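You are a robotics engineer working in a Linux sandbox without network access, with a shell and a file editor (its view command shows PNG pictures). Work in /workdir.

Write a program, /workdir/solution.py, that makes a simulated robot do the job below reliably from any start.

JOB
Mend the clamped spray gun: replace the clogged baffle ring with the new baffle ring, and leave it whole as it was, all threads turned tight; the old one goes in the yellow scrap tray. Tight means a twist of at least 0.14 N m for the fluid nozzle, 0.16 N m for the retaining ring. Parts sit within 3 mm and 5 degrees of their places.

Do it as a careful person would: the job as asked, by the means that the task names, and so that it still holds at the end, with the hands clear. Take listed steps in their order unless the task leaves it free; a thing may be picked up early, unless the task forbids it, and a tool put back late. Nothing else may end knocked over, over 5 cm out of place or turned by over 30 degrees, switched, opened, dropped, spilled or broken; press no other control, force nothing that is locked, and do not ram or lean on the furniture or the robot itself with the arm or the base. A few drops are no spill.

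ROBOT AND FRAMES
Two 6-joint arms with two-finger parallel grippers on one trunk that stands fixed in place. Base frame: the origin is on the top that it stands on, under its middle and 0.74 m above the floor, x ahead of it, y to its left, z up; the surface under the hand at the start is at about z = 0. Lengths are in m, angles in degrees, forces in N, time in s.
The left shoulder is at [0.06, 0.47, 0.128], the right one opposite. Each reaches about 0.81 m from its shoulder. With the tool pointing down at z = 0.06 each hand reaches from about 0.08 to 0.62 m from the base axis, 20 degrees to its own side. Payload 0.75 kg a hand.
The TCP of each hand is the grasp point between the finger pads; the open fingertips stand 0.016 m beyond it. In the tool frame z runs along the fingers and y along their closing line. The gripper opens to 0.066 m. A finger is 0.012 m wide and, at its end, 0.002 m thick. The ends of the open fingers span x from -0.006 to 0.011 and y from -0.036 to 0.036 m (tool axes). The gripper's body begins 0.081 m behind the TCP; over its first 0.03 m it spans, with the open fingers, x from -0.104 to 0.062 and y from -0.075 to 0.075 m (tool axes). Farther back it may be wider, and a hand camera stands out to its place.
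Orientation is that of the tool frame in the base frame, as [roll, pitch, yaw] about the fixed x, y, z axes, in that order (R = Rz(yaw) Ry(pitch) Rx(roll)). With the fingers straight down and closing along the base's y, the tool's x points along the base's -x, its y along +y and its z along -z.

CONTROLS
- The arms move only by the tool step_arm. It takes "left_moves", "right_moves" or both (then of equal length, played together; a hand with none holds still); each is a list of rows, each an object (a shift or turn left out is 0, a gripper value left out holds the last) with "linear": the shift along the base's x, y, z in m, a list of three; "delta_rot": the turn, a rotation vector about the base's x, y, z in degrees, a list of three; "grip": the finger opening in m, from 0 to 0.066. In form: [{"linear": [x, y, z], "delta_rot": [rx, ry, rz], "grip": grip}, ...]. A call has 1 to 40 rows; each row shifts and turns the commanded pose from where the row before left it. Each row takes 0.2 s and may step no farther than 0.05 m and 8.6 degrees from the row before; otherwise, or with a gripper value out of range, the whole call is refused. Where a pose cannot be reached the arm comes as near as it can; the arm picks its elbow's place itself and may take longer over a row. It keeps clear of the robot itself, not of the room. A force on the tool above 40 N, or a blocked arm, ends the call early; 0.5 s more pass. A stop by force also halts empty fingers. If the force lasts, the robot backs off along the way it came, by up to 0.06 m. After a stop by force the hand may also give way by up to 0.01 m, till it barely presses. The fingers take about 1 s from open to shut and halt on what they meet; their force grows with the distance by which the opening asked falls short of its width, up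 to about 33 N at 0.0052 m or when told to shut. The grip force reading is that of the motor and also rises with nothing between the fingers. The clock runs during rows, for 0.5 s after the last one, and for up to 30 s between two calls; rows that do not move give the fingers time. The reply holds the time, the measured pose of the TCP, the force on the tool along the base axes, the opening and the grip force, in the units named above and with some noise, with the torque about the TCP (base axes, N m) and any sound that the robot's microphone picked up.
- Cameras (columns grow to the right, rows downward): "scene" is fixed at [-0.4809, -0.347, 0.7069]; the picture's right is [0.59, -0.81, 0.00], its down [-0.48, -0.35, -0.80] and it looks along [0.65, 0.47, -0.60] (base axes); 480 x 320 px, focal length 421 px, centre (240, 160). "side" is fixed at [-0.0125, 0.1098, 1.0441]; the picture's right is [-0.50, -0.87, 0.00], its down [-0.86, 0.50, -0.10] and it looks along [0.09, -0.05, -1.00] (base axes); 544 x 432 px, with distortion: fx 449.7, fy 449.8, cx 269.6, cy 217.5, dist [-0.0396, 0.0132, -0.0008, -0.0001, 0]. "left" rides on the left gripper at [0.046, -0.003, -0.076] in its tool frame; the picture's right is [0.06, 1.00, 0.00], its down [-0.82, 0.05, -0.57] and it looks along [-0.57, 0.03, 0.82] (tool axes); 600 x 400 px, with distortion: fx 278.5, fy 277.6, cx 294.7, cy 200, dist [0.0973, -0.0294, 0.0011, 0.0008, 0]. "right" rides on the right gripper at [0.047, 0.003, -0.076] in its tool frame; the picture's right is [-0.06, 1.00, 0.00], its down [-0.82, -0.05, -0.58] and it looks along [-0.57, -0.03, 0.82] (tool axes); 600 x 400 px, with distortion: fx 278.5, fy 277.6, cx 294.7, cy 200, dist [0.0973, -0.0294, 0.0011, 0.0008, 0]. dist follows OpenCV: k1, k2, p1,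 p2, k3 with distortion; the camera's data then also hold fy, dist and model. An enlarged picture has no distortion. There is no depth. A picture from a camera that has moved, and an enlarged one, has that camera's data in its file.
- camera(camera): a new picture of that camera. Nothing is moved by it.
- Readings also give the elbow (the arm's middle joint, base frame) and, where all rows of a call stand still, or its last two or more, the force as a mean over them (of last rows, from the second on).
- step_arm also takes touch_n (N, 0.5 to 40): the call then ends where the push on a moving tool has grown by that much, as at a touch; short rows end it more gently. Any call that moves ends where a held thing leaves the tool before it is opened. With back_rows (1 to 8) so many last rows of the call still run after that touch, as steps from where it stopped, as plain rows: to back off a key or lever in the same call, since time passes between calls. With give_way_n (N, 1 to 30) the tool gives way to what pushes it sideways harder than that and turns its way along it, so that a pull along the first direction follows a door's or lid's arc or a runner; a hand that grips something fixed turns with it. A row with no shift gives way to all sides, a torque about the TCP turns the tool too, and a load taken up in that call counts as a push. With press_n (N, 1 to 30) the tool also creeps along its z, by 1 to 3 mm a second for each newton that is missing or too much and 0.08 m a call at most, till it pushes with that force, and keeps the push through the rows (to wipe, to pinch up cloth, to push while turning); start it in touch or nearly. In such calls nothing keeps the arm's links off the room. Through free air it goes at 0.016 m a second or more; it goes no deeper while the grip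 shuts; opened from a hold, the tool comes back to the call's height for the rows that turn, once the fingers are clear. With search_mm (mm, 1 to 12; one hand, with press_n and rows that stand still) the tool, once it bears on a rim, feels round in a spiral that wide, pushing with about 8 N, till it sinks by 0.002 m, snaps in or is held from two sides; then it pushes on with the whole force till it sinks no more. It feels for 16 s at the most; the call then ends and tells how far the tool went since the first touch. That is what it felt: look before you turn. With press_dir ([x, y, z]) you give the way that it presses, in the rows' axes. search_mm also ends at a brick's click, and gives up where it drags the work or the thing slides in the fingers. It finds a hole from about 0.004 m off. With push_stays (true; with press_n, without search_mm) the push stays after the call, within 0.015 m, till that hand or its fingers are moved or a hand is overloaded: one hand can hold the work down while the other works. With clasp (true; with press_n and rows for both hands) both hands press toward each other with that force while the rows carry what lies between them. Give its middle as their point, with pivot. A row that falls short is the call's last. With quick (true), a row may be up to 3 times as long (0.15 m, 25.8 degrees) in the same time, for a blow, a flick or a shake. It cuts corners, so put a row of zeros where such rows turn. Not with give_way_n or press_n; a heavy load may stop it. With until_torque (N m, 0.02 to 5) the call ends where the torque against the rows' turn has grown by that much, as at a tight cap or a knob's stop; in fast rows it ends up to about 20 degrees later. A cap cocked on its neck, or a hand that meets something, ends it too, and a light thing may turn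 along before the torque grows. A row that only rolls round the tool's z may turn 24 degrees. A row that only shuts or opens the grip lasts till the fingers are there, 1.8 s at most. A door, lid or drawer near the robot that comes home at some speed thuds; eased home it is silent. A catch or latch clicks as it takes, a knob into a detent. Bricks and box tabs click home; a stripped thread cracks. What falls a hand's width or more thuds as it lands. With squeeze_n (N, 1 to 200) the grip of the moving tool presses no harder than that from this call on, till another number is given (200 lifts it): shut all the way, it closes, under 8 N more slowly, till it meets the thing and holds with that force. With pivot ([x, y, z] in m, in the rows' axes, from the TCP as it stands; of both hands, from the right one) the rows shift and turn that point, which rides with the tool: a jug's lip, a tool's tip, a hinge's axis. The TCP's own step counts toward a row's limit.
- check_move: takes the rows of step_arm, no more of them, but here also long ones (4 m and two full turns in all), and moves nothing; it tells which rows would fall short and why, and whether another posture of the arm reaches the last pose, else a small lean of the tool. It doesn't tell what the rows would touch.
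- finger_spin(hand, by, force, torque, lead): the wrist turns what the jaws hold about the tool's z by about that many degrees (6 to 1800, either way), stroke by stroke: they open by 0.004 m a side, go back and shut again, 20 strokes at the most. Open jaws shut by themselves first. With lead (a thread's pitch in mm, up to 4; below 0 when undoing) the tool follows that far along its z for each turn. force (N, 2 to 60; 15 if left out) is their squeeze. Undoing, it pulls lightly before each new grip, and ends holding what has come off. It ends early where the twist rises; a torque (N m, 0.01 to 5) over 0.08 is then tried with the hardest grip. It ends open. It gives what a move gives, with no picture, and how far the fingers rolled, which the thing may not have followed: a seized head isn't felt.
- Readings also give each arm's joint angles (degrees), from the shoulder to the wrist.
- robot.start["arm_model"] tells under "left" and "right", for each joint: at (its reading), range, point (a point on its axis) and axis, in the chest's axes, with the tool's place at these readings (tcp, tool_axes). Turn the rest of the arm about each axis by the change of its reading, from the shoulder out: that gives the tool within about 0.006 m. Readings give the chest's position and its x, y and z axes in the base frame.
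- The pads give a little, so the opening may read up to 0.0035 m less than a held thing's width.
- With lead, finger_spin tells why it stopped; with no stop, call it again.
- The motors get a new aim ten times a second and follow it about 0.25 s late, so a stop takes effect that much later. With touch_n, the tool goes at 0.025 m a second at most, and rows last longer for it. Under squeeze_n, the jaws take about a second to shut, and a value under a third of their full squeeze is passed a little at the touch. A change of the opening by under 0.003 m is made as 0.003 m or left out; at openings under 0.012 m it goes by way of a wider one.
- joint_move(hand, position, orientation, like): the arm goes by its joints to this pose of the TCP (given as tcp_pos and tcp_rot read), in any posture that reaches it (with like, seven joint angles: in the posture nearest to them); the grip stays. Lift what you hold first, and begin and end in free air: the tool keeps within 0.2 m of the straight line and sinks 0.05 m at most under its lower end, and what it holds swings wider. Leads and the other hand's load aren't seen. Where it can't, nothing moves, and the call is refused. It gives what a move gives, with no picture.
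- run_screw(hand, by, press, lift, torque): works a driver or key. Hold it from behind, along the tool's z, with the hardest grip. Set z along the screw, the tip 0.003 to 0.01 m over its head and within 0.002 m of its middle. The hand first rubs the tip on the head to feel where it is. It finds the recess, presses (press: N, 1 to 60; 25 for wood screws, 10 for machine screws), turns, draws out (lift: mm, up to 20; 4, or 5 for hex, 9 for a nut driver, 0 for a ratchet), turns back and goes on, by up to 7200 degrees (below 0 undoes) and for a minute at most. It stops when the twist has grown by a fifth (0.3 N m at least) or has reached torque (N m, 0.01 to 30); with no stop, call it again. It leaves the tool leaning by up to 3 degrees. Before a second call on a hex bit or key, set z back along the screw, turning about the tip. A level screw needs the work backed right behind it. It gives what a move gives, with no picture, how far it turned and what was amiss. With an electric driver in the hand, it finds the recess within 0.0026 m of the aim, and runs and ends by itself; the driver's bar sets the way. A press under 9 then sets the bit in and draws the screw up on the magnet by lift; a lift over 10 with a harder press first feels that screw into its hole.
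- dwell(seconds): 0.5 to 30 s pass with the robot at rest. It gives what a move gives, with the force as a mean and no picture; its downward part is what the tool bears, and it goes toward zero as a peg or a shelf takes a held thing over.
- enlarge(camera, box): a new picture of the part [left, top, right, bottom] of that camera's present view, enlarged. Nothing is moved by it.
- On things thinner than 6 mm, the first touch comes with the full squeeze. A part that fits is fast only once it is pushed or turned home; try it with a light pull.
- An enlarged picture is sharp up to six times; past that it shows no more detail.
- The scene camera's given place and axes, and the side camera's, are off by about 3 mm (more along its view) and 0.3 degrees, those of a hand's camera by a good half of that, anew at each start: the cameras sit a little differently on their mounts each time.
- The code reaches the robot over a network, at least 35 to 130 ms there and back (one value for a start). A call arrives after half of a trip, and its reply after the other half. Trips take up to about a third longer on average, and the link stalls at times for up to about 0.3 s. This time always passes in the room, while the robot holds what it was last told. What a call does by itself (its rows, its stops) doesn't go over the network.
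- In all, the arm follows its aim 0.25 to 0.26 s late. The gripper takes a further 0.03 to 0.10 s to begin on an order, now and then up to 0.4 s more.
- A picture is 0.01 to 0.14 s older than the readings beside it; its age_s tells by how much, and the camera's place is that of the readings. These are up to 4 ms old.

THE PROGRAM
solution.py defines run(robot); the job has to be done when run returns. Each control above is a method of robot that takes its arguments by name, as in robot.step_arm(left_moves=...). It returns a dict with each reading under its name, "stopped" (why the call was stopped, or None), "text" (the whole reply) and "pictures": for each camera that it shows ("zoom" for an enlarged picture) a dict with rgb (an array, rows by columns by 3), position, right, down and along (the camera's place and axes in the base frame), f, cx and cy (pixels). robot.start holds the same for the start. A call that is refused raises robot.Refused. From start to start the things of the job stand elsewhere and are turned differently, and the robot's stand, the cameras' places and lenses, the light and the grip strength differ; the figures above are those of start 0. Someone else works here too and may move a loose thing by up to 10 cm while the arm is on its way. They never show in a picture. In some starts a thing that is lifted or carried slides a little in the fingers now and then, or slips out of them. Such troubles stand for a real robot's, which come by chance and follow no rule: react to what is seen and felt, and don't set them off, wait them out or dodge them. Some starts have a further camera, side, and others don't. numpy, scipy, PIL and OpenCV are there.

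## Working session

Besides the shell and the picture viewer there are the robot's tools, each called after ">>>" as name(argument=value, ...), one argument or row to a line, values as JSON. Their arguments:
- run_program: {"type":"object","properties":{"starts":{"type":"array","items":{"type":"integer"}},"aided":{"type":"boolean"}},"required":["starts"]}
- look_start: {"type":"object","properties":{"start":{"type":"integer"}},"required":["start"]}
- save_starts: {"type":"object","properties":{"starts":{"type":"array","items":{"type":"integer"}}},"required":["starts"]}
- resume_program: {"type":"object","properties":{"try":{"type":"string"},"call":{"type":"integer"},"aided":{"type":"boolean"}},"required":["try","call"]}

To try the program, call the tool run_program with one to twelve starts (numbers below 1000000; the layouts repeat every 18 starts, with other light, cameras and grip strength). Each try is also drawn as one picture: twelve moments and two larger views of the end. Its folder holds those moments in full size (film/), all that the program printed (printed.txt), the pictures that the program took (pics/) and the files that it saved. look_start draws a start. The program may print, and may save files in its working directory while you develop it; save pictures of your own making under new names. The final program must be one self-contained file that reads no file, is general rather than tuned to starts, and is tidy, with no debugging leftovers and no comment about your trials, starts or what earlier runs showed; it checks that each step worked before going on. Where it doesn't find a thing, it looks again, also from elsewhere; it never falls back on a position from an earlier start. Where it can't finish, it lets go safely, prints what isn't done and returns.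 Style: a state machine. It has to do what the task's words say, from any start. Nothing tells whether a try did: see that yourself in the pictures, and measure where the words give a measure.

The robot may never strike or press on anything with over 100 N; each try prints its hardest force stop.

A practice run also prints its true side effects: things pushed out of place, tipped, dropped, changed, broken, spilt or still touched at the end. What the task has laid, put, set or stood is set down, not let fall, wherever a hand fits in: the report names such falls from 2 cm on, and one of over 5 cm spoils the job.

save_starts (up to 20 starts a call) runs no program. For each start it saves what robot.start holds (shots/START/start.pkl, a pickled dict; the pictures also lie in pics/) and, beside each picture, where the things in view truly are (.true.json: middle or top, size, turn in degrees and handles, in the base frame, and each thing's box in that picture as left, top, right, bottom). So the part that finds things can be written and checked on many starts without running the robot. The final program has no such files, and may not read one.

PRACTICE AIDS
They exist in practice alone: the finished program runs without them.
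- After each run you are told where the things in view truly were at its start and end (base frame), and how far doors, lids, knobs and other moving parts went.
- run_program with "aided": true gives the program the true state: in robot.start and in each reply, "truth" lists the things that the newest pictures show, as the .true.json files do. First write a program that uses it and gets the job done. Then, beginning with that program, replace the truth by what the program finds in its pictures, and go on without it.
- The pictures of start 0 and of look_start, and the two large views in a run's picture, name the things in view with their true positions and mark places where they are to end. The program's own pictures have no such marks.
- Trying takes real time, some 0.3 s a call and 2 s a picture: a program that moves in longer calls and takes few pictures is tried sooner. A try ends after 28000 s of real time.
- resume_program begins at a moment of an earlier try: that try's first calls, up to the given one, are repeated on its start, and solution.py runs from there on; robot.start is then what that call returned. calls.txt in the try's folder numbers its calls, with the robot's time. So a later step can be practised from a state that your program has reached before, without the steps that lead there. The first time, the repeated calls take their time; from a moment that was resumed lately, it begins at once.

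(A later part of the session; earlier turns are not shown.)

```bash
cd /workdir && cat src/e_fit.py src/f_parts.py
```

```text
# ---------------------------------------------------------------- round parts in pictures

LYING = 45              # the tilt from which on a part no longer counts as standing


def circle(radius, height, count, middle=(0.0, 0.0)):
    """Points on a level circle, each followed by its tangent."""
    a = np.linspace(0, 2 * np.pi, count, endpoint=False)
    return np.c_[middle[0] + radius * np.cos(a), middle[1] + radius * np.sin(a), np.full(count, height),
                 -np.sin(a), np.cos(a), np.zeros(count)]


def segment(a, b, count=8):
    """Points on a straight edge, each followed by its tangent."""
    return np.c_[np.linspace(a, b, count + 2)[1:-1], np.tile(unit(np.subtract(b, a, dtype=float)), (count, 1))]


class Shape:
    """A round thing, in mm from the middle of its foot.

    `rims` (radius, height) are the sharp circles by which it is known from above, the first two of them on its upper
    side, and `profile` has all its corners from foot to top; `body` (inner and outer radius, lower and upper height) is
    what may hide them; `face` (radius, height) is a circle on which it shows its `paint`; `marks` are the edges that
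    tell its turn, and they repeat after `period` degrees.
    """

    def __init__(self, name, rims, body, face, paint, marks=(), period=360, profile=()):
        self.name, self.paint, self.period = name, paint, period
        self.rims, self.body, self.profile = np.array(rims) * MM, np.array(body) * MM, np.array(profile) * MM
        self.face = circle(face[0] * MM, face[1] * MM, 24)[:, :3]
        self.from_above = np.vstack([circle(r, z, int(24 + 4 * r / MM)) for r, z in self.rims])
        self.marks = np.vstack([np.zeros((0, 6)), *marks]) * np.r_[[MM] * 3, [1] * 3]
        self.radius, self.height = self.body[:, 1].max(), self.body[:, 3].max()
        self.reversible = len(profile) > 0 and profile[0][0] == profile[-1][0]

    def from_any_side(self, eye):
        """Points on all its circles and on its walls' outlines as an eye sees them, about a millimetre apart."""
        edges = [circle(r, z, int(6 + 5 * r / MM)) for r, z in self.profile]
        for (r0, z0), (r1, z1) in zip(self.profile, self.profile[1:]):
            graze = (r0 + (r1 - r0) * (eye[2] - z0) / (z1 - z0)) / np.hypot(*eye[:2]) if z1 > z0 else 1.0
            for side in (-1, 1) * int(abs(graze) < 1):
                outward = heading(np.degrees(np.arctan2(eye[1], eye[0]) + side * np.arccos(graze)))
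                edges.append(segment(r0 * outward + z0 * UP, r1 * outward + z1 * UP, int(1.5 * (z1 - z0) / MM)))
        return np.vstack(edges)

    def depth(self, axis):
        """How far its lowest point is under its middle while its axis points that way."""
        return np.max(self.profile @ [np.hypot(*axis[:2]), -axis[2]]) + self.height / 2 * axis[2]

    def visible(self, points, eye):
        """Which of these points the thing itself does not hide from an eye, all in the thing's own axes."""
        steps = points[:, None] + unit(eye - points)[:, None] * np.arange(1, 45)[:, None] * MM
        r, z = np.hypot(steps[..., 0], steps[..., 1])[..., None], steps[..., 2:]
        inner, outer, low, high = self.body.T
        return ~np.any((r > inner + 0.2 * MM) & (r < outer - 0.2 * MM) & (z > low) & (z < high - 0.2 * MM), axis=(1, 2))


class Sighting:
    """Where a shape stands: its foot, its axes, and the share of its edges that the pictures bear out."""

    def __init__(self, shape, foot, axes=np.eye(3), support=0.0):
        self.shape, self.foot, self.axes, self.support = shape, np.array(foot, float), axes, support

    @property
    def yaw(self):
        level = swing(self.axes[:, 2], UP) @ self.axes[:, 0]
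        return float(np.degrees(np.arctan2(level[1], level[0])))

    @property
    def tilt(self):
        return angle_between(self.axes[:, 2], UP)

    @property
    def middle(self):
        return self.world(self.shape.height / 2 * UP)

    @property
    def bottom(self):
        return self.middle[2] - self.shape.depth(self.axes[:, 2])

    @property
    def slant(self):
        """Of a hold: the angle between the fingers and the part's axis."""
        return 180 - self.tilt

    def at_rest(self):
        """How a part that is let go in this pose will lie."""
        if self.tilt > LYING:
            return self
        return Sighting(self.shape, at(self.middle, self.bottom), swing(self.axes[:, 2], UP) @ self.axes)

    def flipped(self):
        return Sighting(self.shape, self.world(self.shape.height * UP), self.axes * [1, -1, -1], self.support)

    def world(self, points):
        return self.foot + points @ self.axes.T

    def in_tool(self, position, axes):
        """This sighting in the axes of a tool in that pose: a hold."""
        return Sighting(self.shape, (self.foot - position) @ axes, axes.T @ self.axes, self.support)

    def carried(self, position, axes):
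        """Where a part in this hold is when the tool has that pose."""
        return Sighting(self.shape, position + axes @ self.foot, axes @ self.axes, self.support)

    def tool_pose(self, hold, rise=0.0):
        """The tool's pose that brings a part in that hold to here, or that far above."""
        axes = self.axes @ hold.axes.T
        return self.foot + rise * UP - axes @ hold.foot, axes

    def side_on(self, views):
        """Whether more than its upper rims is needed to know it in these views."""
        return len(self.shape.profile) > 0 and all(angle_between(view.position - self.foot, self.axes[:, 2]) > 58 for view in views)

    def outline(self, view, whole):
        return self.shape.from_any_side((view.position - self.foot) @ self.axes) if whole else self.shape.from_above

    def edges(self, view, local):
        """The edge points that this view shows, with their pixels and the normals there."""
        local = local[self.shape.visible(local[:, :3], (view.position - self.foot) @ self.axes)]
        pixels = view.pixels(self.world(local[:, :3]))
        along = view.pixels(self.world(local[:, :3] + 0.1 * MM * local[:, 3:])) - pixels
        shown = view.shows(pixels) & np.any(along != 0, axis=1)
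        return local[shown, :3], pixels[shown], unit(along[shown])[:, ::-1] * [1, -1]

    def painted(self, views):
        """Whether its face has the right colour, as far as the views show it."""
        colours = np.vstack([view.colours(self.world(self.shape.face)) for view in views])
        colours = colours[~np.isnan(colours[:, 0])]
        return len(colours) == 0 or np.mean(self.shape.paint(colours)) > 0.25


def edge_strength(view, pixels, normals):
    """How clearly an edge with that normal runs through each pixel, from 0 to 1."""
    gx, gy = (sample(g, pixels) for g in view.gradients())
    across = np.linalg.norm(gx * normals[..., :1] + gy * normals[..., 1:], axis=-1)
    along = np.linalg.norm(gy * normals[..., :1] - gx * normals[..., 1:], axis=-1)
    clear = np.maximum(across - 2 * along, 0)
    return clear / (clear + 4)


def rim_map(guess, views, reach, cell):
    """For a grid of places round a guess, across its axis: how well the shape's upper rims would fit there."""
    margin = int(guess.shape.radius / cell) + 2
    steps = np.arange(-int(reach / cell) - margin, int(reach / cell) + margin + 1) * cell
    grid = guess.world(np.stack(np.meshgrid(steps, steps, [0.0]), -1)[:, :, 0])
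    total, weight = 0.0, 1e-9
    for radius, height in guess.shape.rims[:2]:
        y, x = np.mgrid[-margin:margin + 1, -margin:margin + 1]
        band = np.exp(-(np.hypot(x, y) - radius / cell) ** 2)
        kernel = band / band.sum() * np.exp(2j * np.arctan2(y, x))
        field, shown = 0.0, 0.0
        for view in views:
            pixels = view.pixels(grid + height * guess.axes[:, 2])
            level = sample(view.tones(max(0.6, 0.5 * cell * view.focal[0] / np.linalg.norm(view.position - guess.foot))), pixels)
            slope = np.sum(((cv2.Sobel(level, -1, 1, 0) + 1j * cv2.Sobel(level, -1, 0, 1)) / 8) ** 2, axis=-1)
            clear = view.shows(pixels)
            field, shown = field + clear * slope / (np.abs(slope) + 0.02), shown + clear
        share = np.sqrt(radius)
        total = total + share * (cv2.filter2D(field.real, -1, kernel.real) + cv2.filter2D(field.imag, -1, kernel.imag))
        weight = weight + share * (0.25 * len(views) + 0.75 * cv2.filter2D(shown, -1, np.abs(kernel)))
    inner = (slice(margin, -margin),) * 2
    return grid[inner], (total / weight)[inner]


def peaks(score, count):
    """The indices of a map's highest summits."""
    summits = np.argwhere(score == cv2.dilate(score, np.ones((5, 5))))
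    return tuple(summits[np.argsort(-score[tuple(summits.T)])[:count]].T)


def candidates(guesses, views, reach, cell, count):
    """The likeliest places of a shape within reach of one of the guesses."""
    found = []
    for guess in guesses:
        grid, score = rim_map(guess, views, reach, cell)
        best = peaks(score, count)
        found += [Sighting(guess.shape, foot, guess.axes, value) for foot, value in zip(grid[best], score[best])]
    return sorted(found, key=lambda s: -s.support)[:count]


def directions(count):
    """That many directions, spread evenly over all."""
    heights = np.linspace(1, -1, count)
    return np.array([np.sqrt(1 - z * z) * heading(137.508 * k) + z * UP for k, z in enumerate(heights)])


def tumbled(guess, views, reach, lean, count):
    """The likeliest poses of a shape that may lean by that much from a guess, by the edges near its whole outline."""
    shape, cell = guess.shape, 1.5 * MM
    steps = np.arange(-reach, reach + cell / 2, cell)
    shifts = np.stack(np.meshgrid(steps, steps, steps), -1).reshape(-1, 3)
    poses = [guess.axes @ swing(UP, axis) for axis in directions(300) if angle_between(axis, UP) <= lean]
    poses = [Sighting(shape, guess.middle - shape.height / 2 * axes[:, 2], axes) for axes in poses]
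    total, shown = np.zeros((len(poses), len(shifts)), np.float32), np.full((len(poses), 1), 20.0)
    for view in views:
        middle, scale = view.pixels(guess.middle), view.focal[0] / np.linalg.norm(view.position - guess.middle)
        size = max(round(cell * scale), 1)
        moves, move = np.unique(np.round((view.pixels(guess.middle + shifts) - middle) / size).astype(int), axis=0, return_inverse=True)
        half = size * (np.abs(moves).max() + int(2 * (shape.radius + shape.height) * scale / size))
        grid = middle + np.mgrid[-half:half + 1, -half:half + 1].T
        maps = np.array([cv2.GaussianBlur(cv2.dilate(edge_strength(view, grid, heading(15 * k)[:2]) * view.shows(grid), np.ones((size | 1,) * 2)),
                                          (0, 0), 0.5 * size) for k in range(12)])
        for k, pose in enumerate(poses):
            _, pixels, normals = pose.edges(view, pose.outline(view, True)[::2])
            x, y = np.round(pixels - middle + half + size * moves[:, None]).astype(int).clip(0, 2 * half).T
            kind = np.round(np.degrees(np.arctan2(normals[:, 1], normals[:, 0])) / 15).astype(int) % 12
            total[k] += maps[kind[:, None], y, x].sum(0)[move.ravel()]
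            shown[k] += len(pixels)
    score, found = total / shown - 0.5 * np.linalg.norm(shifts, axis=1), []
    for k in np.argsort(-score.max(1)):
        if len(found) < count and all(angle_between(poses[k].axes[:, 2], other.axes[:, 2]) > min(lean, 25) for other in found):
            found.append(Sighting(shape, poses[k].foot + shifts[score[k].argmax()], poses[k].axes, score[k].max()))
    return found


def refine(guess, views, windows, spread, lean, whole):
    """Draw a shape onto the edges in the pictures, which are sought within windows (mm) that narrow.

    `spread` (m, along the guess's axis) and `lean` (degrees) say how far the guess may be out; it is free sideways.
    """
    fit = Sighting(guess.shape, guess.foot, guess.axes)
    firm = 1 / np.r_[0.05, 0.05, spread, np.radians([lean, lean, 20])]
    for window in windows:
        rows, gaps, weights = [], [], []
        for view in views:
            points, pixels, normals = fit.edges(view, fit.outline(view, whole))
            if len(points) == 0:
                continue
            scale = view.focal[0] / np.linalg.norm(view.position - fit.foot)
            half = max(window * MM * scale, 1.5)
            offsets = np.linspace(-half, half, 25)
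            strength = edge_strength(view, pixels[:, None] + normals[:, None] * offsets[:, None], normals[:, None])
            summit = np.pad((strength[:, 1:-1] >= strength[:, :-2]) & (strength[:, 1:-1] >= strength[:, 2:]), ((0, 0), (1, 1)))
            liking = strength * summit * np.exp(-0.7 * (offsets / half) ** 2)
            best = liking.argmax(1)
            arms = (fit.world(points) - fit.foot)[:, None]
            nudges = np.concatenate([guess.axes.T + 0 * arms, np.cross(guess.axes.T, arms)], 1)
            shifts = view.pixels(fit.foot + arms + 1e-5 * nudges) - pixels[:, None]
            rows.append(np.sum(shifts * normals[:, None], -1) / 1e-5 / half)
            gaps.append(offsets[best] / half)
            weights.append((strength * summit)[np.arange(len(best)), best])
        if not rows:
            return fit
        rows, gaps, weights = np.vstack(rows), np.concatenate(gaps), np.concatenate(weights)
        strayed = np.r_[(fit.foot - guess.foot) @ guess.axes, turn_of(fit.axes @ guess.axes.T) @ guess.axes]
        step = np.zeros(6)
        for width in (1.0, 0.5, 0.3, 0.3):
            trust = weights / (1 + ((gaps - rows @ step) / width) ** 2) ** 2
            step = np.linalg.solve(rows.T * trust @ rows + np.diag(firm ** 2), rows.T * trust @ gaps - firm ** 2 * strayed)
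        fit.foot, fit.axes = fit.foot + guess.axes @ step[:3], turn(guess.axes @ step[3:]) @ fit.axes
        fit.support = float(np.mean((weights > 0.3) & (np.abs(gaps - rows @ step) < 0.6)))
    return fit


def marks_seen(fit, views, degrees=0.0):
    """How well the views bear out a sighting's marks once it is turned by so much; below zero where they are missing."""
    turned = Sighting(fit.shape, fit.foot, fit.axes @ turn(UP * np.radians(degrees)))
    found = [(view, *turned.edges(view, fit.shape.marks)[1:]) for view in views]
    return sum(np.sum(edge_strength(view, pixels, normals) - 0.25) for view, pixels, normals in found if len(pixels))


def find_turn(fit, views):
    """Turn a sighting about its own axis till its marks lie on edges."""
    if len(fit.shape.marks) == 0:
        return fit
    angles = np.arange(0, fit.shape.period, 1.0)
    scores = np.array([marks_seen(fit, views, a) for a in angles])
    best = np.argmax(sum(np.roll(scores, k) * w for k, w in ((-2, 1), (-1, 2), (0, 3), (1, 2), (2, 1))))
    near = np.arange(-2, 3)
    lift = scores[(best + near) % len(angles)] - np.median(scores)
    lift = np.maximum(lift, 1e-6) ** 2
    fit.axes = fit.axes @ turn(UP * np.radians(wrap(angles[best] + lift @ near / lift.sum(), fit.shape.period)))
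    return fit


def best_fit(guesses, views, reach, spread, lean, least):
    """The best sighting near these guesses, or None if the pictures bear out less than that share of its edges."""
    pixel = min(np.linalg.norm(view.position - guesses[0].foot) / view.focal[0] for view in views)
    cell = float(np.clip(2 * pixel, 0.5 * MM, 1.2 * MM))
    windows = np.array([2.4, 1.6, 1.0, 0.6, 0.4, 0.4]) * cell / MM
    whole = max(lean, guesses[0].tilt) > LYING or guesses[0].side_on(views)
    if whole or len(guesses) > 1:
        windows = np.r_[2.0, 2.0, windows]
    if whole:
        starts = tumbled(guesses[0], views, reach, max(lean, 20), 2 + int(lean / 30))
    else:
        starts = candidates(guesses, views, reach, cell, 3 + len(guesses) // 4)
    fits = [refine(start, views, windows, spread, min(lean, 15), whole) for start in starts]
    if lean > 90:
        fits += [refine(fit.flipped(), views, windows, spread, 15, whole) for fit in sorted(fits, key=lambda s: s.support)[-2:]]
    fits = [fit for fit in fits if fit.support >= least * (0.7 if whole else 1) and fit.painted(views)]
    if not fits:
        return None
    fit = max(fits, key=lambda s: s.support)
    ways = [find_turn(way, views) for way in ([fit, fit.flipped()] if fit.shape.reversible else [fit])]
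    return max(ways, key=lambda way: marks_seen(way, views) - way.tilt / 180)


# ---------------------------------------------------------------- the things of the job
# Colours are red, green and blue as multiples of those of the wooden top.

def is_black(colour):
    return (colour[..., 0] < 0.65) & (colour[..., 2] > colour[..., 0])


def is_pale(colour):
    return (colour[..., 2] > 0.7) & (colour[..., 2] > 1.15 * colour[..., 0])


def is_yellow(colour):
    return (colour[..., 1] > 0.88 * colour[..., 0]) & (colour[..., 2] < 0.78 * colour[..., 1])


def is_brass(colour):
    return (colour[..., 1] > 0.72 * colour[..., 0]) & (colour[..., 2] < 0.8 * colour[..., 1])


def is_red(colour):
    return colour[..., 1] < 0.8 * colour[..., 0]


def is_wood(colour):
    red, green, blue = np.moveaxis(colour, -1, 0)
    return (np.abs(red - 1.05) < 0.5) & (np.abs(green / red - 0.97) < 0.13) & (np.abs(blue / green - 0.96) < 0.17)


SETTING_LEAN = 46       # how far a hand can lean to set something down


class Part(Shape):
    """A part of the gun's nose, in mm.

    `seat` is the height of its foot over that of the gun head, and `gate` the height over its seat from which on it
    fits closely. The fingers take it where it is `width` wide, with their ends `tip` over its foot. A threaded part
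    has a `pitch`, comes to rest `thread` over its seat when it is put on, and is `tight` at that twist (N m).
    `tilts` are those in which it can be let go on a level place; from a slight one it rocks upright.
    """

    def __init__(self, *shape, profile, tilts, seat, gate, width, tip, pitch=0.0, thread=0.0, tight=0.0):
        super().__init__(*shape, profile=profile)
        self.seat, self.gate, self.width, self.tip = np.array([seat, gate, width, tip]) * MM
        self.pitch, self.thread, self.tight = pitch * MM, thread * MM, tight
        self.opening, self.tilts = self.width + 17 * MM, tilts

    def effort(self, slant):
        """How much work it is to stand the part up from a hold with that slant: laying it down on the way, and leaning."""
        reached = [tilt for tilt in (0, *self.tilts) if tilt > slant - SETTING_LEAN] or self.tilts[-1:]
        stages = sum(LYING < tilt <= reached[0] for tilt in self.tilts)
        return 1.8 * stages + abs(slant - reached[0] * (stages > 0)) / 80

    def fingertips(self, axes):
        """Where the fingers' ends go to take the part, if the tool has these axes in the part's own."""
        across = axes[:, 2] * [1, 1, 0]
        slant = np.linalg.norm(across)
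        height = self.tip + max(0.0, 7 * MM * slant - 2 * MM)
        if axes[2, 2] > 0:
            band = self.body[(self.body[:, 2] < self.tip) & (self.tip < self.body[:, 3])]
            height = band[band[:, 1].argmax(), 2:].sum() - height
        return height * UP + 4.5 * MM * slant * across


BAFFLE_PROFILE = [(7.05, 0), (16, 0), (16, 10), (7.05, 10)]
HOLES = [circle(1.35, 10, 12, 12.7 * heading(45 * k)) for k in range(8)]
HORNS = [segment(np.multiply(a, [side, 1, 1]), np.multiply(b, [side, 1, 1])) for side in (-1, 1) for a, b in (
    ((6.2, -3.7, 21), (6.2, 3.7, 21)), ((6.2, -3.7, 21), (10, -3.7, 30.5)), ((6.2, 3.7, 21), (10, 3.7, 30.5)),
    ((11, -3.7, 31), (11, 3.7, 31)))]

RETAINER = Part('retaining ring', [(14.6, 24), (21.4, 24)], [(18.4, 21.4, 0, 24), (16.7, 21.4, 2, 24), (14.6, 21.4, 21, 24)],
                (18, 24), is_black, profile=[(16.7, 1.7), (18.4, 0), (21.2, 0), (21.4, 24), (14.6, 24)],
                tilts=(0, 20, 98, 180), seat=4, gate=20, width=41.4, tip=3.5, pitch=1.5, thread=4.6, tight=0.16)
CAP = Part('air cap', [(12.5, 21), (2.3, 21), (14.1, 17.3), (16.2, 3.8)],
           [(0, 12.5, 0, 21), (0, 14.1, 0, 17.3), (0, 16.2, 0, 3.8), (12, 12, 21, 31)], (4.5, 21), is_brass, HORNS, 180,
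           profile=[(11.9, 0), (16.2, 0), (16.2, 3.8), (14.1, 3.8), (14.1, 17.3), (12.5, 21), (2.3, 21)],
           tilts=(0, 20, 99), seat=20, gate=10.2, width=26.8, tip=6.5)
NOZZLE = Part('fluid nozzle', [(10.15, 25.2), (7.0, 25.2), (1.4, 35.2)],
              [(0, 3.1, 0, 15), (0, 4, 1.5, 15), (0, 10.15, 15, 25.2), (0, 5.5, 25, 28), (0, 3.8, 28, 31), (0, 1.4, 31, 35.2)],
              (8.6, 25.2), is_pale,
              profile=[(3.1, 0), (4, 1.5), (4, 15), (10.15, 15), (10.15, 25.2), (7, 25.2), (2.1, 31.5), (1.4, 35.2)],
              tilts=(68, 131), seat=5, gate=10, width=18.7, tip=17.3, pitch=1.0, thread=2.8, tight=0.14)
NEW_BAFFLE = Part('new baffle ring', [(16, 10), (7.05, 9.3), (16, 0.3)], [(7.05, 16, 0, 10)], (9.5, 10), is_pale, HOLES, 45,
                  profile=BAFFLE_PROFILE, tilts=(0, 25, 93, 180), seat=10, gate=5, width=30.8, tip=3.3)
OLD_BAFFLE = Part('clogged baffle ring', [(16, 10), (7.05, 9.3)], [(7.05, 16, 0, 10)], (14.5, 10), is_red,
                  profile=BAFFLE_PROFILE, tilts=(0, 25, 93, 180), seat=10, gate=5, width=30.8, tip=3.8)
HEAD = Shape('gun head', [(16.3, 10), (4.7, 13.6), (5.3, 15)], [(0, 16.3, 0, 10), (5.4, 6.4, 10, 15)], (11, 10), is_pale)
THROAT = Shape('gun throat', [(4.7, 13.6), (6.4, 15)], [(5.4, 6.4, 10, 15), (7.05, 16, 10, 20)], (2.5, 13.6), is_black)

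# The vice's plate, and columns (place, radius, height) round the gun and the jaws, in mm from the nose toward the handle.
VICE, VICE_TOP, HEAD_HEIGHT = np.array([[-70, -55], [130, 55]]), 14 * MM, 0.12
GUN = np.array([(0, 21, 172), (-28, 13, 112), (35, 13, 90), (70, 38, 72), (112, 13, 55)]) * MM

# The parts board is known by its socket for the nozzle, and measured from the foot of that.
BOARD, BOARD_TOP, PEG = np.array([[-125, -40], [45, 110]]), 12 * MM, (-80, 70)
CORNERS = [(BOARD[i, 0], BOARD[j, 1], 0) for i, j in ((0, 0), (0, 1), (1, 1), (1, 0))]
SOCKET = Shape('parts board', [(7.65, 16.3), (4.6, 15.5), (7.65, 0.1)], [(4.6, 7.65, 0, 16.3)], (6.5, 16.3), is_black,
               [segment(CORNERS[k - 1], CORNERS[k], 32) for k in range(4)] + [circle(5.3, 6.5, 16, PEG)])
TRAY_FLOOR, TRAY_RIM = 4 * MM, 30 * MM
```

```bash
cd /workdir && cat src/g_bench.py
```

```text
# ---------------------------------------------------------------- the bench

CELL = 2 * MM
TOP = np.stack(np.meshgrid(np.arange(-0.06, 0.40, CELL), np.arange(-0.42, 0.42, CELL), [0.0], indexing='ij'), -1)[:, :, 0]

# Boxes round one half of a hand (tool axes): a finger's end, the rest of that finger, the camera and the gripper's body.
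HAND_LOW = np.array([[-0.007, 0.0, 0.0], [-0.014, 0.0, -0.08], [0.02, -0.1, -0.1], [-0.104, -0.1, -0.2]])
HAND_HIGH = np.array([[0.008, 0.004, 0.016], [0.018, 0.016, 0.0], [0.066, 0.03, -0.072], [0.062, 0.075, -0.079]])
FOREARM = 0.04          # its radius
PAST_LOAD = 0.024       # where, along the tool's x, the camera sees past what the hand holds
MOST_LEAN = 52          # of a hand that works on the top
SLANTWISE = 15          # the lean from which on a hand no longer counts as upright


def nearest_views(views, point, count=6):
    shown = [view for view in views if view.shows(view.pixels(point[None]))[0]]
    return sorted(shown, key=lambda view: np.linalg.norm(view.position - point))[:count]


def column(foot, radius, height, margin):
    """Obstacle points on the wall of an upright cylinder, each with the margin to keep from it."""
    points = np.vstack([circle(radius, z, 8 + int(500 * radius))[:, :3] for z in np.linspace(0, height, 2 + int(height / 0.015))])
    return np.c_[foot + points, np.full(len(points), margin)]


def outside(points, origin, way, box):
    """How far these points are outside a level box (two corners, in mm along and across a way); below zero within it."""
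    local = (points - origin) @ np.array([way, np.cross(UP, way)]).T
    return np.maximum(box[0] * MM - local, local - box[1] * MM).max(-1)


def find_tray(views):
    """The corners of the yellow tray's floor, or None."""
    yellow = is_yellow(seen_colours(views, TOP + TRAY_RIM / 2 * UP)).astype(np.uint8)
    patches = cv2.findContours(cv2.morphologyEx(yellow, cv2.MORPH_OPEN, np.ones((2, 2))), cv2.RETR_EXTERNAL, cv2.CHAIN_APPROX_SIMPLE)[0]
    if not patches:
        return None
    box = cv2.minAreaRect(max(patches, key=lambda patch: cv2.contourArea(cv2.convexHull(patch))))
    corners = TOP[0, 0] + np.c_[cv2.boxPoints(box)[:, ::-1] * CELL, np.full(4, TRAY_FLOOR)]
    return corners if 0.09 < min(box[1]) * CELL < 0.17 else None


class Bench:
    """What is known of the things on the top.

    `nose` is the foot of the gun head, `handle` the way from there to the gun's handle, and `places` holds the last
    sighting of each part that is off the gun.
    """

    def __init__(self, left_views, right_views, cloud):
        ring = best_fit([Sighting(RETAINER, [0.17, 0.0, HEAD_HEIGHT + RETAINER.seat])], left_views, 0.13, 0.005, 1, 0.25)
        if ring is None:
            raise Setback('the spray gun was not found')
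        self.nose = ring.foot - RETAINER.seat * UP
        dark = TOP[is_black(seen_colours(left_views, TOP + VICE_TOP * UP))]
        self.handle = max(map(heading, range(0, 360, 2)), key=lambda way: np.sum(outside(dark, self.nose, way, VICE) < 0))
        self.places, self.board, self.tray, self.colours = {}, None, find_tray(right_views), np.full(TOP.shape, np.nan)
        self.update(left_views)
        tall = cloud[(cloud[:, 2] > 0.03) & (cloud[:, 2] < 0.4) & (self.off_board(cloud) > 0.025) & (self.off_vice(cloud) > 0)]
        company = np.sum(np.linalg.norm(tall[:, None] - tall, axis=-1) < 0.025, axis=1)
        self.tall = tall[company > 4]
        for middle in self.leads(NEW_BAFFLE, left_views, self.board.foot):
            guess = Sighting(NEW_BAFFLE, middle - NEW_BAFFLE.height / 2 * UP)
            ring = best_fit([guess], nearest_views(left_views, middle), 0.014, 0.01, 180, 0.7)
            if ring is not None and self.possible(ring):
                self.places[NEW_BAFFLE] = ring
                break

    def update(self, views):
        """Take in where the board lies and what covers the top, as far as these views show it."""
        if NOZZLE not in self.places and views[0].arm.name == 'left':
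            self.board = best_fit([Sighting(SOCKET, [0.13, 0.24, BOARD_TOP])], views, 0.17, 0.001, 0.3, 0.4) or self.board
        if self.board is None:
            raise Setback('the parts board was not found')
        colours = seen_colours(views, TOP + self.level(TOP)[..., None] * UP)
        self.colours = np.where(np.isnan(colours), self.colours, colours)

    # -- places

    def on_gun(self, sighting):
        return np.hypot(*(sighting.foot - self.nose)[:2]) < 0.045 and sighting.middle[2] > self.nose[2] - 0.02

    def on_axis(self, sighting):
        """Whether something stands upright on the gun's own axis."""
        return self.on_gun(sighting) and np.hypot(*(sighting.foot - self.nose)[:2]) < 0.012 and sighting.tilt < 5

    def follow_gun(self, sighting):
        """The vice can creep on the top, so each sighting of something on the gun tells anew where that is."""
        if self.on_axis(sighting):
            self.nose = at(sighting.foot, self.nose[2])

    def in_tray(self, sighting):
        return self.tray is not None and sighting.bottom < TRAY_RIM / 2 and cv2.pointPolygonTest(
            self.tray[:, :2].astype(np.float32), sighting.middle[:2].tolist(), False) > 0

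    def possible(self, sighting):
        """Whether a part can lie so, sunk neither into the gun nor into the top."""
        if self.on_gun(sighting) and np.hypot(*(sighting.middle - self.nose)[:2]) < 0.012:
            return sighting.middle[2] > self.nose[2] + sighting.shape.seat + sighting.shape.height / 2 - 5 * MM
        return sighting.bottom > -8 * MM

    def off_board(self, points):
        return outside(points, self.board.foot, heading(self.board.yaw), BOARD)

    def off_vice(self, points):
        return outside(points, self.nose, self.handle, VICE)

    def level(self, points, margin=0.0):
        """The height of what is under these points, or within a margin of that."""
        return np.maximum(BOARD_TOP * (self.off_board(points) < margin), VICE_TOP * (self.off_vice(points) < margin))

    def leads(self, part, views, near):
        """Where a part's middle may be, the likeliest first: in patches of its colour that stand out from their ground."""
        middles = TOP + (self.level(TOP)[..., None] + part.height / 2) * UP
        colours = seen_colours([self.past_columns(view) for view in views], middles)
        plate = np.nanmedian(np.vstack([self.colours[self.off_vice(TOP) < 0], np.ones(3)]), axis=0)
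        covered = ~np.where(self.off_vice(TOP) < 3 * MM, np.abs(np.log(colours / plate)).max(-1) < 0.3, is_wood(colours))
        large = cv2.morphologyEx(covered.astype(np.uint8), cv2.MORPH_OPEN, np.ones((27, 27)))
        novel = covered & part.paint(colours) & (cv2.dilate(large, np.ones((5, 5))) == 0)
        share = cv2.GaussianBlur(novel.astype(np.float32), (0, 0), 0.6 * part.radius / CELL)
        found = peaks(share, 40)
        known = np.vstack([self.tall, *(s.middle for s in self.places.values())])
        room = np.linalg.norm(middles[found][:, None, :2] - known[:, :2], axis=-1).min(1)
        liking = share[found] * np.clip(room / 0.02 - 0.3, 0, 1) / (1 + np.sum((middles[found] - near)[:, :2] ** 2, axis=1) / 0.2 ** 2)
        return [middles[found][k] for k in np.argsort(-liking)[:5] if liking[k] > 0.02]

    # -- room for the hand

    def columns(self, nose=True):
        """Points on the robot's mast and feet and on the gun, each with the margin to keep from it."""
        things = [column(np.zeros(3), 0.02, 0.45, 0.012), column(np.zeros(3), 0.055, 0.06, 0.005)]
        things += [column(at((0.06, side * 0.47), 0), 0.11, 0.1, 0.005) for side in (-1, 1)]
        return things + [column(at(self.nose + along * self.handle, 0), radius, height, 0.003 if along else 0.01)
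                         for along, radius, height in GUN if along or nose]

    def past_columns(self, view):
        """The view without what the robot and the gun hide of the top."""
        for points in self.columns():
            view.hide(view.pixels(points[points[:, 2] < view.position[2] - 0.05, :3]))
        return view

    def obstacles(self, part, near):
        """Points that a hand which works on this part has to keep off, each with its margin."""
        things = self.columns(nose=not self.on_gun(Sighting(HEAD, near)))
        things += [np.c_[self.tall, np.full(len(self.tall), 0.01)], column(self.board.world(at(PEG, 0) * MM), 5.3 * MM, 6.5 * MM, 1 * MM)]
        things += [column(at(s.middle, s.bottom), s.shape.radius, 2 * (s.middle[2] - s.bottom), 2 * MM)
                   for other, s in self.places.items() if other is not part]
        if np.linalg.norm((near - self.board.foot)[:2]) > 6 * MM:
            things.append(column(self.board.foot, SOCKET.radius, SOCKET.height, 1 * MM))
        if self.tray is not None:
            things += [np.c_[np.linspace(self.tray[k - 1], self.tray[k], 16) + TRAY_RIM * UP, np.full(16, 3 * MM)] for k in range(4)]
        points = np.vstack(things)
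        return points[np.linalg.norm(points[:, :3] - near, axis=1) < 0.3]

    def clearance(self, obstacles, position, axes, opening):
        """How much room a hand in this pose has beyond the margins."""
        low, high = (box + np.outer([1, 1, 0, 0], [0, opening / 2, 0]) for box in (HAND_LOW, HAND_HIGH))
        local = (obstacles[:, :3] - position) @ axes
        local[:, 1] = np.abs(local[:, 1])
        gaps = np.maximum(low - local[:, None], local[:, None] - high)
        room = np.linalg.norm(np.maximum(gaps, 0), axis=-1) + np.minimum(gaps.max(-1), 0) - obstacles[:, 3:]
        ends = position + np.array([[x[k, 0], side * high[k, 1], high[k, 2]] for k in range(4) for x in (low, high) for side in (-1, 1)]) @ axes.T
        over = ends[:, 2] - self.level(ends, 3 * MM)
        return min(room.min(initial=1.0), 5 * over[:4].min() - 3 * MM, 2 * over[4:].min() - 6 * MM)

    def rate(self, arm, obstacles, position, axes, opening):
        """How good a pose is to work in: up to 1 with ample room, below 0 where the hand or the arm may touch."""
        if abs(arm.roll_of(position, axes)) > 150 or angle_between(axes[:, 2], -UP) > MOST_LEAN:
            return -np.inf
        q = arm.angles_for(position, axes, arm.rough_angles(position, axes))
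        if q is None:
            return -np.inf
        forearm = np.linspace(*arm.chain(q)[2][[2, 4]], 7)
        room = min(self.clearance(obstacles, position, axes, opening), 0.012,
                   np.linalg.norm(obstacles[:, None, :3] - forearm, axis=-1).min(initial=1.0) - FOREARM)
        return room / 0.012 - max(arm.elbow_out(q), 0) / 0.005 - max(20 - arm.play(q), 0) / 15 - abs(arm.roll_of(position, axes)) / 1000

    def grasp(self, arm, sighting):
        """The rating of the best pose in which to take a part across its width, and that pose.

        The fingers come along the part's axis, or slant from it about their closing line as little as will do.
        """
        part, obstacles, best = sighting.shape, self.obstacles(sighting.shape, sighting.foot), (-np.inf, -np.inf, None, None)
        upright = swing(UP, sighting.axes[:, 2])
        first = np.degrees(np.arctan2(upright[1, 2], upright[0, 2])) * (sighting.tilt > 8)
        slants = [slant for slant in range(-175, 181, 5) if abs(abs(slant) - sighting.tilt) < MOST_LEAN and (slant % 10 == 0 or sighting.tilt > LYING)]
        for cost, slant in sorted((part.effort(abs(slant)) + abs(abs(slant) - sighting.tilt) / 80, slant) for slant in slants):
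            if best[0] > 0.97 - cost:
                break
            for yaw in range(0, 360, 10):
                axes = upright @ pointing_down(first + yaw) @ turn([0, np.radians(slant), 0])
                tips = sighting.world(part.fingertips(sighting.axes.T @ axes))
                corner = tips[2] - np.abs(axes[2, :2]) @ [8 * MM, part.opening / 2]
                position = tips - FINGERTIP * axes[:, 2] + np.clip(sighting.bottom + 2.5 * MM - corner, 0, 3 * MM) * UP
                rating = self.rate(arm, obstacles, position, axes, part.opening)
                best = max(best, (rating + 3 * min(rating, 0) - cost, rating, position, axes), key=lambda option: option[0])
        return best[1:]

    def settings(self, arm, hold, place, yaws, tilt=0.0):
        """Ratings and poses of a held part on a place: for each of these turns, with the fingers closing level."""
        part, obstacles, rated = hold.shape, self.obstacles(hold.shape, place), []
        own = np.degrees(np.arctan2(*hold.axes[1, :2])) * (tilt > 0)
        poses = [turn(UP * np.radians(yaw)) @ turn([0, np.radians(side * tilt), 0]) @ turn(UP * np.radians(own))
                 for yaw in yaws for side in ((-1, 1) if tilt else (1,))]
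        for axes in poses:
            target = Sighting(part, place + part.depth(axes[:, 2]) * UP - part.height / 2 * axes[:, 2], axes)
            position, axes = target.tool_pose(hold)
            rating = self.rate(arm, obstacles, position, axes, part.opening)
            if rating > -np.inf:
                back = obstacles, position - axes @ [PAST_LOAD, 0, 0.08], axes, part.opening
                rating += min(self.clearance(*back) / 0.012 if abs(hold.slant - tilt) < SLANTWISE else self.rate(arm, *back), 0)
            rated.append((rating, target))
        return rated

    def free_spots(self, arm, part):
        """Bare, level places with room for a part, those on the board first."""
        bare = is_wood(self.colours) & (np.abs(self.off_board(TOP)) > 2 * MM)
        room = cv2.distanceTransform(np.pad(bare, 1).astype(np.uint8), cv2.DIST_L2, 5)[1:-1, 1:-1] * CELL
        spots = TOP[::6, ::6][room[::6, ::6] > max(part.radius, part.height / 2) + 6 * MM]
        taken = [(s.middle, s.shape.radius) for other, s in self.places.items() if other is not part]
        for place, radius in taken + [(self.board.foot, NOZZLE.radius), (self.board.world(at(PEG, 0) * MM), 0.0)]:
            spots = spots[np.linalg.norm((spots - place)[:, :2], axis=1) > part.radius + radius + 0.022]
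        reach = np.linalg.norm((spots - arm.points[0])[:, :2], axis=1)
        spots = spots[(reach > 0.215) & (reach < 0.5)]
        spots = spots + self.level(spots)[:, None] * UP
        return spots[np.argsort(np.linalg.norm(spots - self.board.world(at((-40, 0), 0) * MM), axis=1) - 2 * spots[:, 2])]

    def free_setting(self, arm, hold):
        """Where and how to lay a held part aside: upright if the hand can lean so far, else so that it can next time."""
        part = hold.shape
        for tilt in (tilt for tilt in part.tilts if abs(hold.slant - tilt) < SETTING_LEAN):
            for spot in self.free_spots(arm, part)[:60]:
                rated = sorted(self.settings(arm, hold, spot, range(0, 360, 20), tilt), key=lambda option: -option[0])
                for target in (target for rating, target in rated[:1 if tilt < LYING else 6] if rating > 0.5):
                    rating, _, axes = self.grasp(arm, target.at_rest())
                    if rating > 0.6 and part.effort(angle_between(-axes[:, 2], target.at_rest().axes[:, 2])) < max(part.effort(tilt) - 0.5, 0.1):
                        return target
        return None
```

```bash
cd /workdir && sed -n 1,300p src/h_job.py
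```

```text
# ---------------------------------------------------------------- the job

ASIDE, SOCKETED, SCRAPPED, FITTED = 'laid aside', 'stood in the socket', 'put in the scrap tray', 'fitted'
STEPS = [(RETAINER, ASIDE), (CAP, ASIDE), (NOZZLE, SOCKETED), (OLD_BAFFLE, SCRAPPED),
         (NEW_BAFFLE, FITTED), (NOZZLE, FITTED), (CAP, FITTED), (RETAINER, FITTED)]
LIES_OVER = {OLD_BAFFLE: (HEAD, 0.0), NEW_BAFFLE: (HEAD, 0.0), NOZZLE: (THROAT, 0.0),
             CAP: (NOZZLE, NOZZLE.seat), RETAINER: (CAP, CAP.seat)}

# Places of the hands for looking round and for waiting: x, y, z and the heading of the camera.
SURVEY = {'left': [(0.22, 0.22, 0.32, 0), (0.16, 0.12, 0.30, -25), (0.16, 0.04, 0.24, 0), (0.16, 0.04, 0.24, -45),
                   (0.18, 0.12, 0.26, -85), (0.25, 0.16, 0.30, -130), (0.26, 0.22, 0.30, -175), (0.13, 0.21, 0.25, -175),
                   (0.20, 0.20, 0.24, -120), (0.14, 0.21, 0.22, -50), (0.06, 0.20, 0.22, 0), (0.11, 0.20, 0.24, 80),
                   (0.12, 0.12, 0.23, 45), (0.17, 0.06, 0.25, 80), (0.17, 0.02, 0.24, 40), (0.19, 0.25, 0.28, 20)],
          'right': [(0.22, -0.22, 0.32, 0), (0.06, -0.20, 0.24, 0), (0.12, -0.20, 0.22, 45), (0.18, -0.12, 0.26, 85),
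                    (0.16, -0.03, 0.24, 45), (0.16, -0.02, 0.24, 0), (0.16, -0.05, 0.25, -45), (0.15, -0.10, 0.27, -70),
                    (0.10, -0.19, 0.26, -70)]}
LOOKOUTS = {'left': [(0.06, 0.20, 0.24, 0), (0.16, 0.14, 0.25, -60), (0.20, 0.21, 0.25, -150), (0.13, 0.16, 0.24, 45)],
            'right': [(0.06, -0.20, 0.24, 0), (0.16, -0.14, 0.25, 60), (0.20, -0.21, 0.25, 150), (0.13, -0.16, 0.24, -45)]}
WAITING = {'left': (0.20, 0.27, 0.27, 0), 'right': (0.24, -0.31, 0.32, 0)}

WIDE_OPEN = 0.066
HOVER = 0.035           # how far the hand stands back from a grasp for a look
STROKE = 316            # degrees that the wrist turns between two grips
MOST_SETBACKS = 8       # in one step of the job
MOST_DETOURS = 10       # steps that are put in or done again


def station(x, y, z, yaw):
    return np.array([x, y, z]), pointing_down(yaw)


class Mender:
    """The state machine. Each state is a method that returns the next one, or None at the end."""

    def __init__(self, robot):
        self.robot = robot
        self.left, self.right = Arm(robot, 'left'), Arm(robot, 'right')
        self.steps = list(STEPS)
        self.arm, self.bench = self.left, None
        self.horns = None       # the turn of the air cap on the gun
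        self.seen = None        # the last sighting of the part of this step
        self.hold = None        # how it sits in the fingers, while it is free in the hand
        self.target = None      # where it is to be set down
        self.gate = 0.0         # from what height over that place on it has to be let down with care
        self.leads = []         # where a part that is sought may be
        self.setbacks = self.detours = 0

    @property
    def part(self):
        return self.steps[0][0]

    @property
    def goal(self):
        return self.steps[0][1]

    def run(self):
        state = self.survey
        while state:
            try:
                state = state()
            except (Setback, self.robot.Refused) as setback:
                print('Setback:', setback)
                self.setbacks += 1
                state = self.recover if self.setbacks <= MOST_SETBACKS else self.give_up
            except Trouble as trouble:
                print('Trouble:', trouble)
                state = self.give_up

    # -- looking

    def sight(self, guess, reach=8 * MM, least=0.38):
        """A close look for a thing that is about where a guess has it."""
        view = self.arm.look_closely(guess.middle, guess.shape.radius + reach + 6 * MM)
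        seen = view and best_fit([guess], [self.without_load(view)], reach, 0.005, 6, least)
        return seen if seen and (guess.shape is not self.part or self.bench.possible(seen)) else None

    def sight_part(self, guess):
        self.seen = self.sight(guess)
        if self.seen is None:
            self.seen = guess
            raise Setback('the %s is not where it was expected' % self.part.name)
        self.bench.follow_gun(self.seen)

    def check_hold(self):
        """See that the part is still in the hand, and how it sits there."""
        if not self.grips():
            raise Setback('the %s has left the fingers' % self.part.name)
        pose, grip = self.arm.pose(), self.hold.world(self.part.tip * UP)
        slid = [Sighting(self.part, grip + tip @ (self.hold.foot - grip) + slide * UP, tip @ self.hold.axes).carried(*pose)
                for slide in (0, 3 * MM, 6 * MM) for tip in turn(np.radians([[0, 0, 0], [0, -12, 0], [0, 12, 0]]))]
        view = self.arm.look_closely(slid[0].middle, self.part.radius + 0.014)
        seen = best_fit(slid, [view], 0.008, 0.005, 10, 0.45)
        if seen is not None:
            self.hold = seen.in_tool(*pose)

    def without_load(self, view):
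        if self.hold is not None:
            rings = [circle(outer, z, 16)[:, :3] for _, outer, *heights in self.part.body for z in heights]
            load = view.pixels(self.hold.carried(*self.arm.pose()).world(np.vstack(rings)))
            view.hide(np.vstack([load, np.argwhere(view.hidden)[:, ::-1]]))
        return view

    def peek(self, place, distance):
        """Bring the hand to where its camera sees a place past the part in the fingers."""
        axes = self.target.tool_pose(self.hold)[1]
        self.go(place - axes @ [PAST_LOAD, 0, distance], axes)
        leaning = self.arm.pose()[1]
        if angle_between(leaning[:, 2], axes[:, 2]) > 4:
            self.arm.move((place - leaning @ [PAST_LOAD, 0, distance], leaning), may_lean=True)

    def look_from(self, stations, *detail):
        """Pictures from those of these stations that the hand has room in and reaches; enlarged ones of a point and radius."""
        views = []
        for position, axes in stations:
            if self.bench.clearance(self.bench.obstacles(None, position * [1, 1, 0]), position, axes, WIDE_OPEN) > 0.005:
                try:
                    self.arm.travel(position, axes, grip=None if self.hold else WIDE_OPEN)
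                except OutOfReach:
                    continue
                views.append(self.arm.look_closely(*detail) if detail else self.without_load(self.arm.look()))
        return list(filter(None, views))

    def look_at(self, place, *radius):
        """Pictures of a place from three sides, which differ with each setback; enlarged ones if a radius is given."""
        stations = []
        for roll in np.array([-100, 0, 100]) + wrap(25 * self.setbacks, 75):
            yaw = self.arm.bearing(place) + roll
            spot = place[:2] - 0.04 * heading(yaw)[:2] * (place[2] < 0.1)
            stations.append(station(*spot * max(1, 0.15 / np.linalg.norm(spot)), Arm.CRUISE, yaw))
        return self.look_from(stations, *((place, *radius) if radius else ()))

    def look_round(self):
        """Pictures of this arm's whole side of the top."""
        return self.look_from([station(x, y, z, yaw + wrap(20 * self.setbacks, 60)) for x, y, z, yaw in LOOKOUTS[self.arm.name]])

    def shows_all_round(self, paint, place, radius):
        """Whether a fresh picture has that paint, or glare, all round a place."""
        disc = place + np.array([circle(share * radius, 0.0, 24)[:, :3] for share in (0.2, 0.4, 0.6, 0.8, 1.0)])
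        colours = self.without_load(self.arm.look()).colours(disc).reshape(-1, 3)
        colours = colours[~np.isnan(colours[:, 0])]
        return len(colours) > 20 and np.mean(paint(colours) | (colours[:, 1] * self.arm.top_colour[1] > 250)) > 0.9

    def measure_nose(self):
        """The foot of the gun head and the turn of the air cap, from three sides of the whole nose."""
        rings, caps = [], []
        guesses = [Sighting(part, self.bench.nose + part.seat * UP) for part in (RETAINER, CAP)]
        for roll in (100, -20, -140):
            position = self.bench.nose + 0.075 * UP
            self.go(position, pointing_down(self.arm.bearing(position) + roll), grip=WIDE_OPEN)
            view = self.arm.look_closely(guesses[1].middle, 0.036)
            for guess, found in zip(guesses, (rings, caps)):
                found += filter(None, [view and best_fit([guess], [view], 0.012, 0.005, 3, 0.4)])
        if len(rings) < 2 or len(caps) < 2:
            raise Setback('the nose of the gun cannot be made out')
        return (np.median([s.foot - s.shape.seat * UP for s in rings + caps], axis=0),
                caps[0].yaw + np.median([wrap(cap.yaw - caps[0].yaw, CAP.period) for cap in caps]))

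    def seat(self, part, rise=0.0):
        """A part as it sits on the gun."""
        return Sighting(part, self.bench.nose + (part.seat + rise) * UP, turn(UP * np.radians(self.horns)))

    # -- handling

    def go(self, position, axes, grip=None):
        shift, twist = self.arm.miss(position, axes)
        if np.linalg.norm(shift) < 0.03 and np.linalg.norm(twist) < 30:
            self.arm.move((position, axes), grip=grip, may_lean=True)
        else:
            self.arm.travel(position, axes, grip)

    def grips(self):
        return abs(self.arm.opening - self.part.width) < 5 * MM

    def grasp(self):
        rating, position, axes = self.bench.grasp(self.arm, self.seen)
        if rating < -1.2:
            raise Setback('the hand has no room at the ' + self.part.name)
        return position, axes

    def take(self, position, axes):
        """Shut the fingers on the part from that pose."""
        self.arm.move((position, axes), step=0.005, free=False)
        if not self.arm.settle(position, axes):
            raise Setback('the fingers do not get round the ' + self.part.name)
        if self.arm is self.left and self.bench.on_axis(self.seen):
            self.arm.relax()
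        self.arm.grip(0.0)
        if not self.grips():
            raise Setback('the fingers missed the ' + self.part.name)

    def comes_up(self):
        """Whether the part in the fingers follows a pull that is too light to lift the vice."""
        position, axes = self.arm.pose()
        for height in np.array([3, 5, 7.5, 10]) * MM:
            self.arm.move((position + height * UP, axes), step=0.002, free=False)
            rise = self.arm.pose()[0][2] - position[2]
            if rise > 4 * MM or (self.arm.push()[2] < -10 and rise < 1.5 * MM):
                break
        return rise > 4 * MM

    def let_go(self):
        self.arm.relax(free=False)
        self.arm.grip(self.part.opening if self.steps else WIDE_OPEN)
        self.hold = None

    def draw_back(self, by=HOVER):
        self.arm.shift(-by * self.arm.pose()[1][:, 2], 0.006, free=True)

    def screwing_pose(self, roll, back=0.0):
        """The pose on the gun's axis in which to grip the part, with the wrist at that roll."""
        position = self.seen.foot + (self.part.tip + FINGERTIP + back) * UP
        return position, pointing_down(self.arm.bearing(position) + roll)

    def clear_of_gun(self):
        """The height at which the part's foot is clear of what is under it on the gun."""
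        under, seat = LIES_OVER[self.part]
        return self.bench.nose[2] + seat + under.height + 3 * MM

    def rise(self):
        self.arm.shift(np.clip(Arm.CRUISE - self.arm.pose()[0][2], 0, HOVER) * UP, 0.005, may_lean=True)

    def wait(self):
        self.arm.travel(*station(*WAITING[self.arm.name]), grip=WIDE_OPEN)

    def use(self, arm):
        """Let the other arm wait out of the way."""
        if arm is not self.arm:
            self.wait()
            self.arm = arm

    def step_done(self):
        self.steps.pop(0)
        self.setbacks, self.seen = 0, None
        return self.begin_step

    def put_in(self, *steps):
        self.detours += 1
        if self.detours > MOST_DETOURS:
            raise Trouble('too many steps had to be put in')
        self.steps[:0] = steps

    # -- states

    def survey(self):
        """Look round with both hands; calibrate the arms by those pictures and find the things in them."""
        arms, views = [self.left, self.right], {}
        self.right.travel(*station(*WAITING['right']))
        for arm in arms:
            self.use(arm)
            arm.fix_aim()
            views[arm] = []
            for x, y, z, yaw in SURVEY[arm.name]:
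                arm.move(station(x, y, z + 0.01 * self.setbacks, yaw + 10 * self.setbacks), may_lean=True)
                views[arm].append(arm.look())
            arm.fingers = fixed_pixels(views[arm])
            for view in views[arm]:
                view.hidden = arm.fingers
        self.use(self.left)
        cloud = calibrate(arms, views[self.left] + views[self.right])
        for arm in arms:
            arm.top_colour = arm.top_colour * np.nanmedian(seen_colours(views[arm], TOP[::3, ::3]), axis=(0, 1))
        self.bench = Bench(views[self.left], views[self.right], cloud)
        return self.study

    def study(self):
        """Measure the nose, so that it can be put together as it was."""
        self.bench.nose, self.horns = self.measure_nose()
        self.setbacks = 0
        return self.begin_step

    def begin_step(self):
        if not self.steps:
            return self.inspect
        self.use(self.right if self.part is OLD_BAFFLE else self.left)
        self.seen = self.bench.places.get(self.part, None if self.goal == FITTED else self.seat(self.part))
        return self.locate if self.seen else self.search

    def locate(self):
        """Bring the hand over the part and look at it from there."""
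        for _ in range(3):
            guess = self.seen
            screwed = self.part.pitch and self.bench.on_axis(guess) and self.goal != FITTED
            position, axes = self.screwing_pose(-STROKE / 2) if screwed else self.grasp()
            self.go(position - HOVER * axes[:, 2], axes, grip=self.part.opening)
            self.seen = self.sight(guess, reach=0.014)
            if self.seen is None:
                self.seen = guess
                return self.search
            if np.linalg.norm(self.seen.foot - guess.foot) < 3 * MM and angle_between(self.seen.axes[:, 2], guess.axes[:, 2]) < 5:
                break
        self.bench.follow_gun(self.seen)
        self.bench.places.pop(self.part, None)
        if self.bench.on_gun(self.seen):
            return self.verify if self.goal == FITTED else self.unscrew if screwed and self.bench.on_axis(self.seen) else self.pick
        self.bench.places[self.part] = self.seen
        there = self.goal in (ASIDE, SOCKETED) or (self.goal == SCRAPPED and self.bench.in_tray(self.seen))
        return self.step_done() if there else self.pick
```

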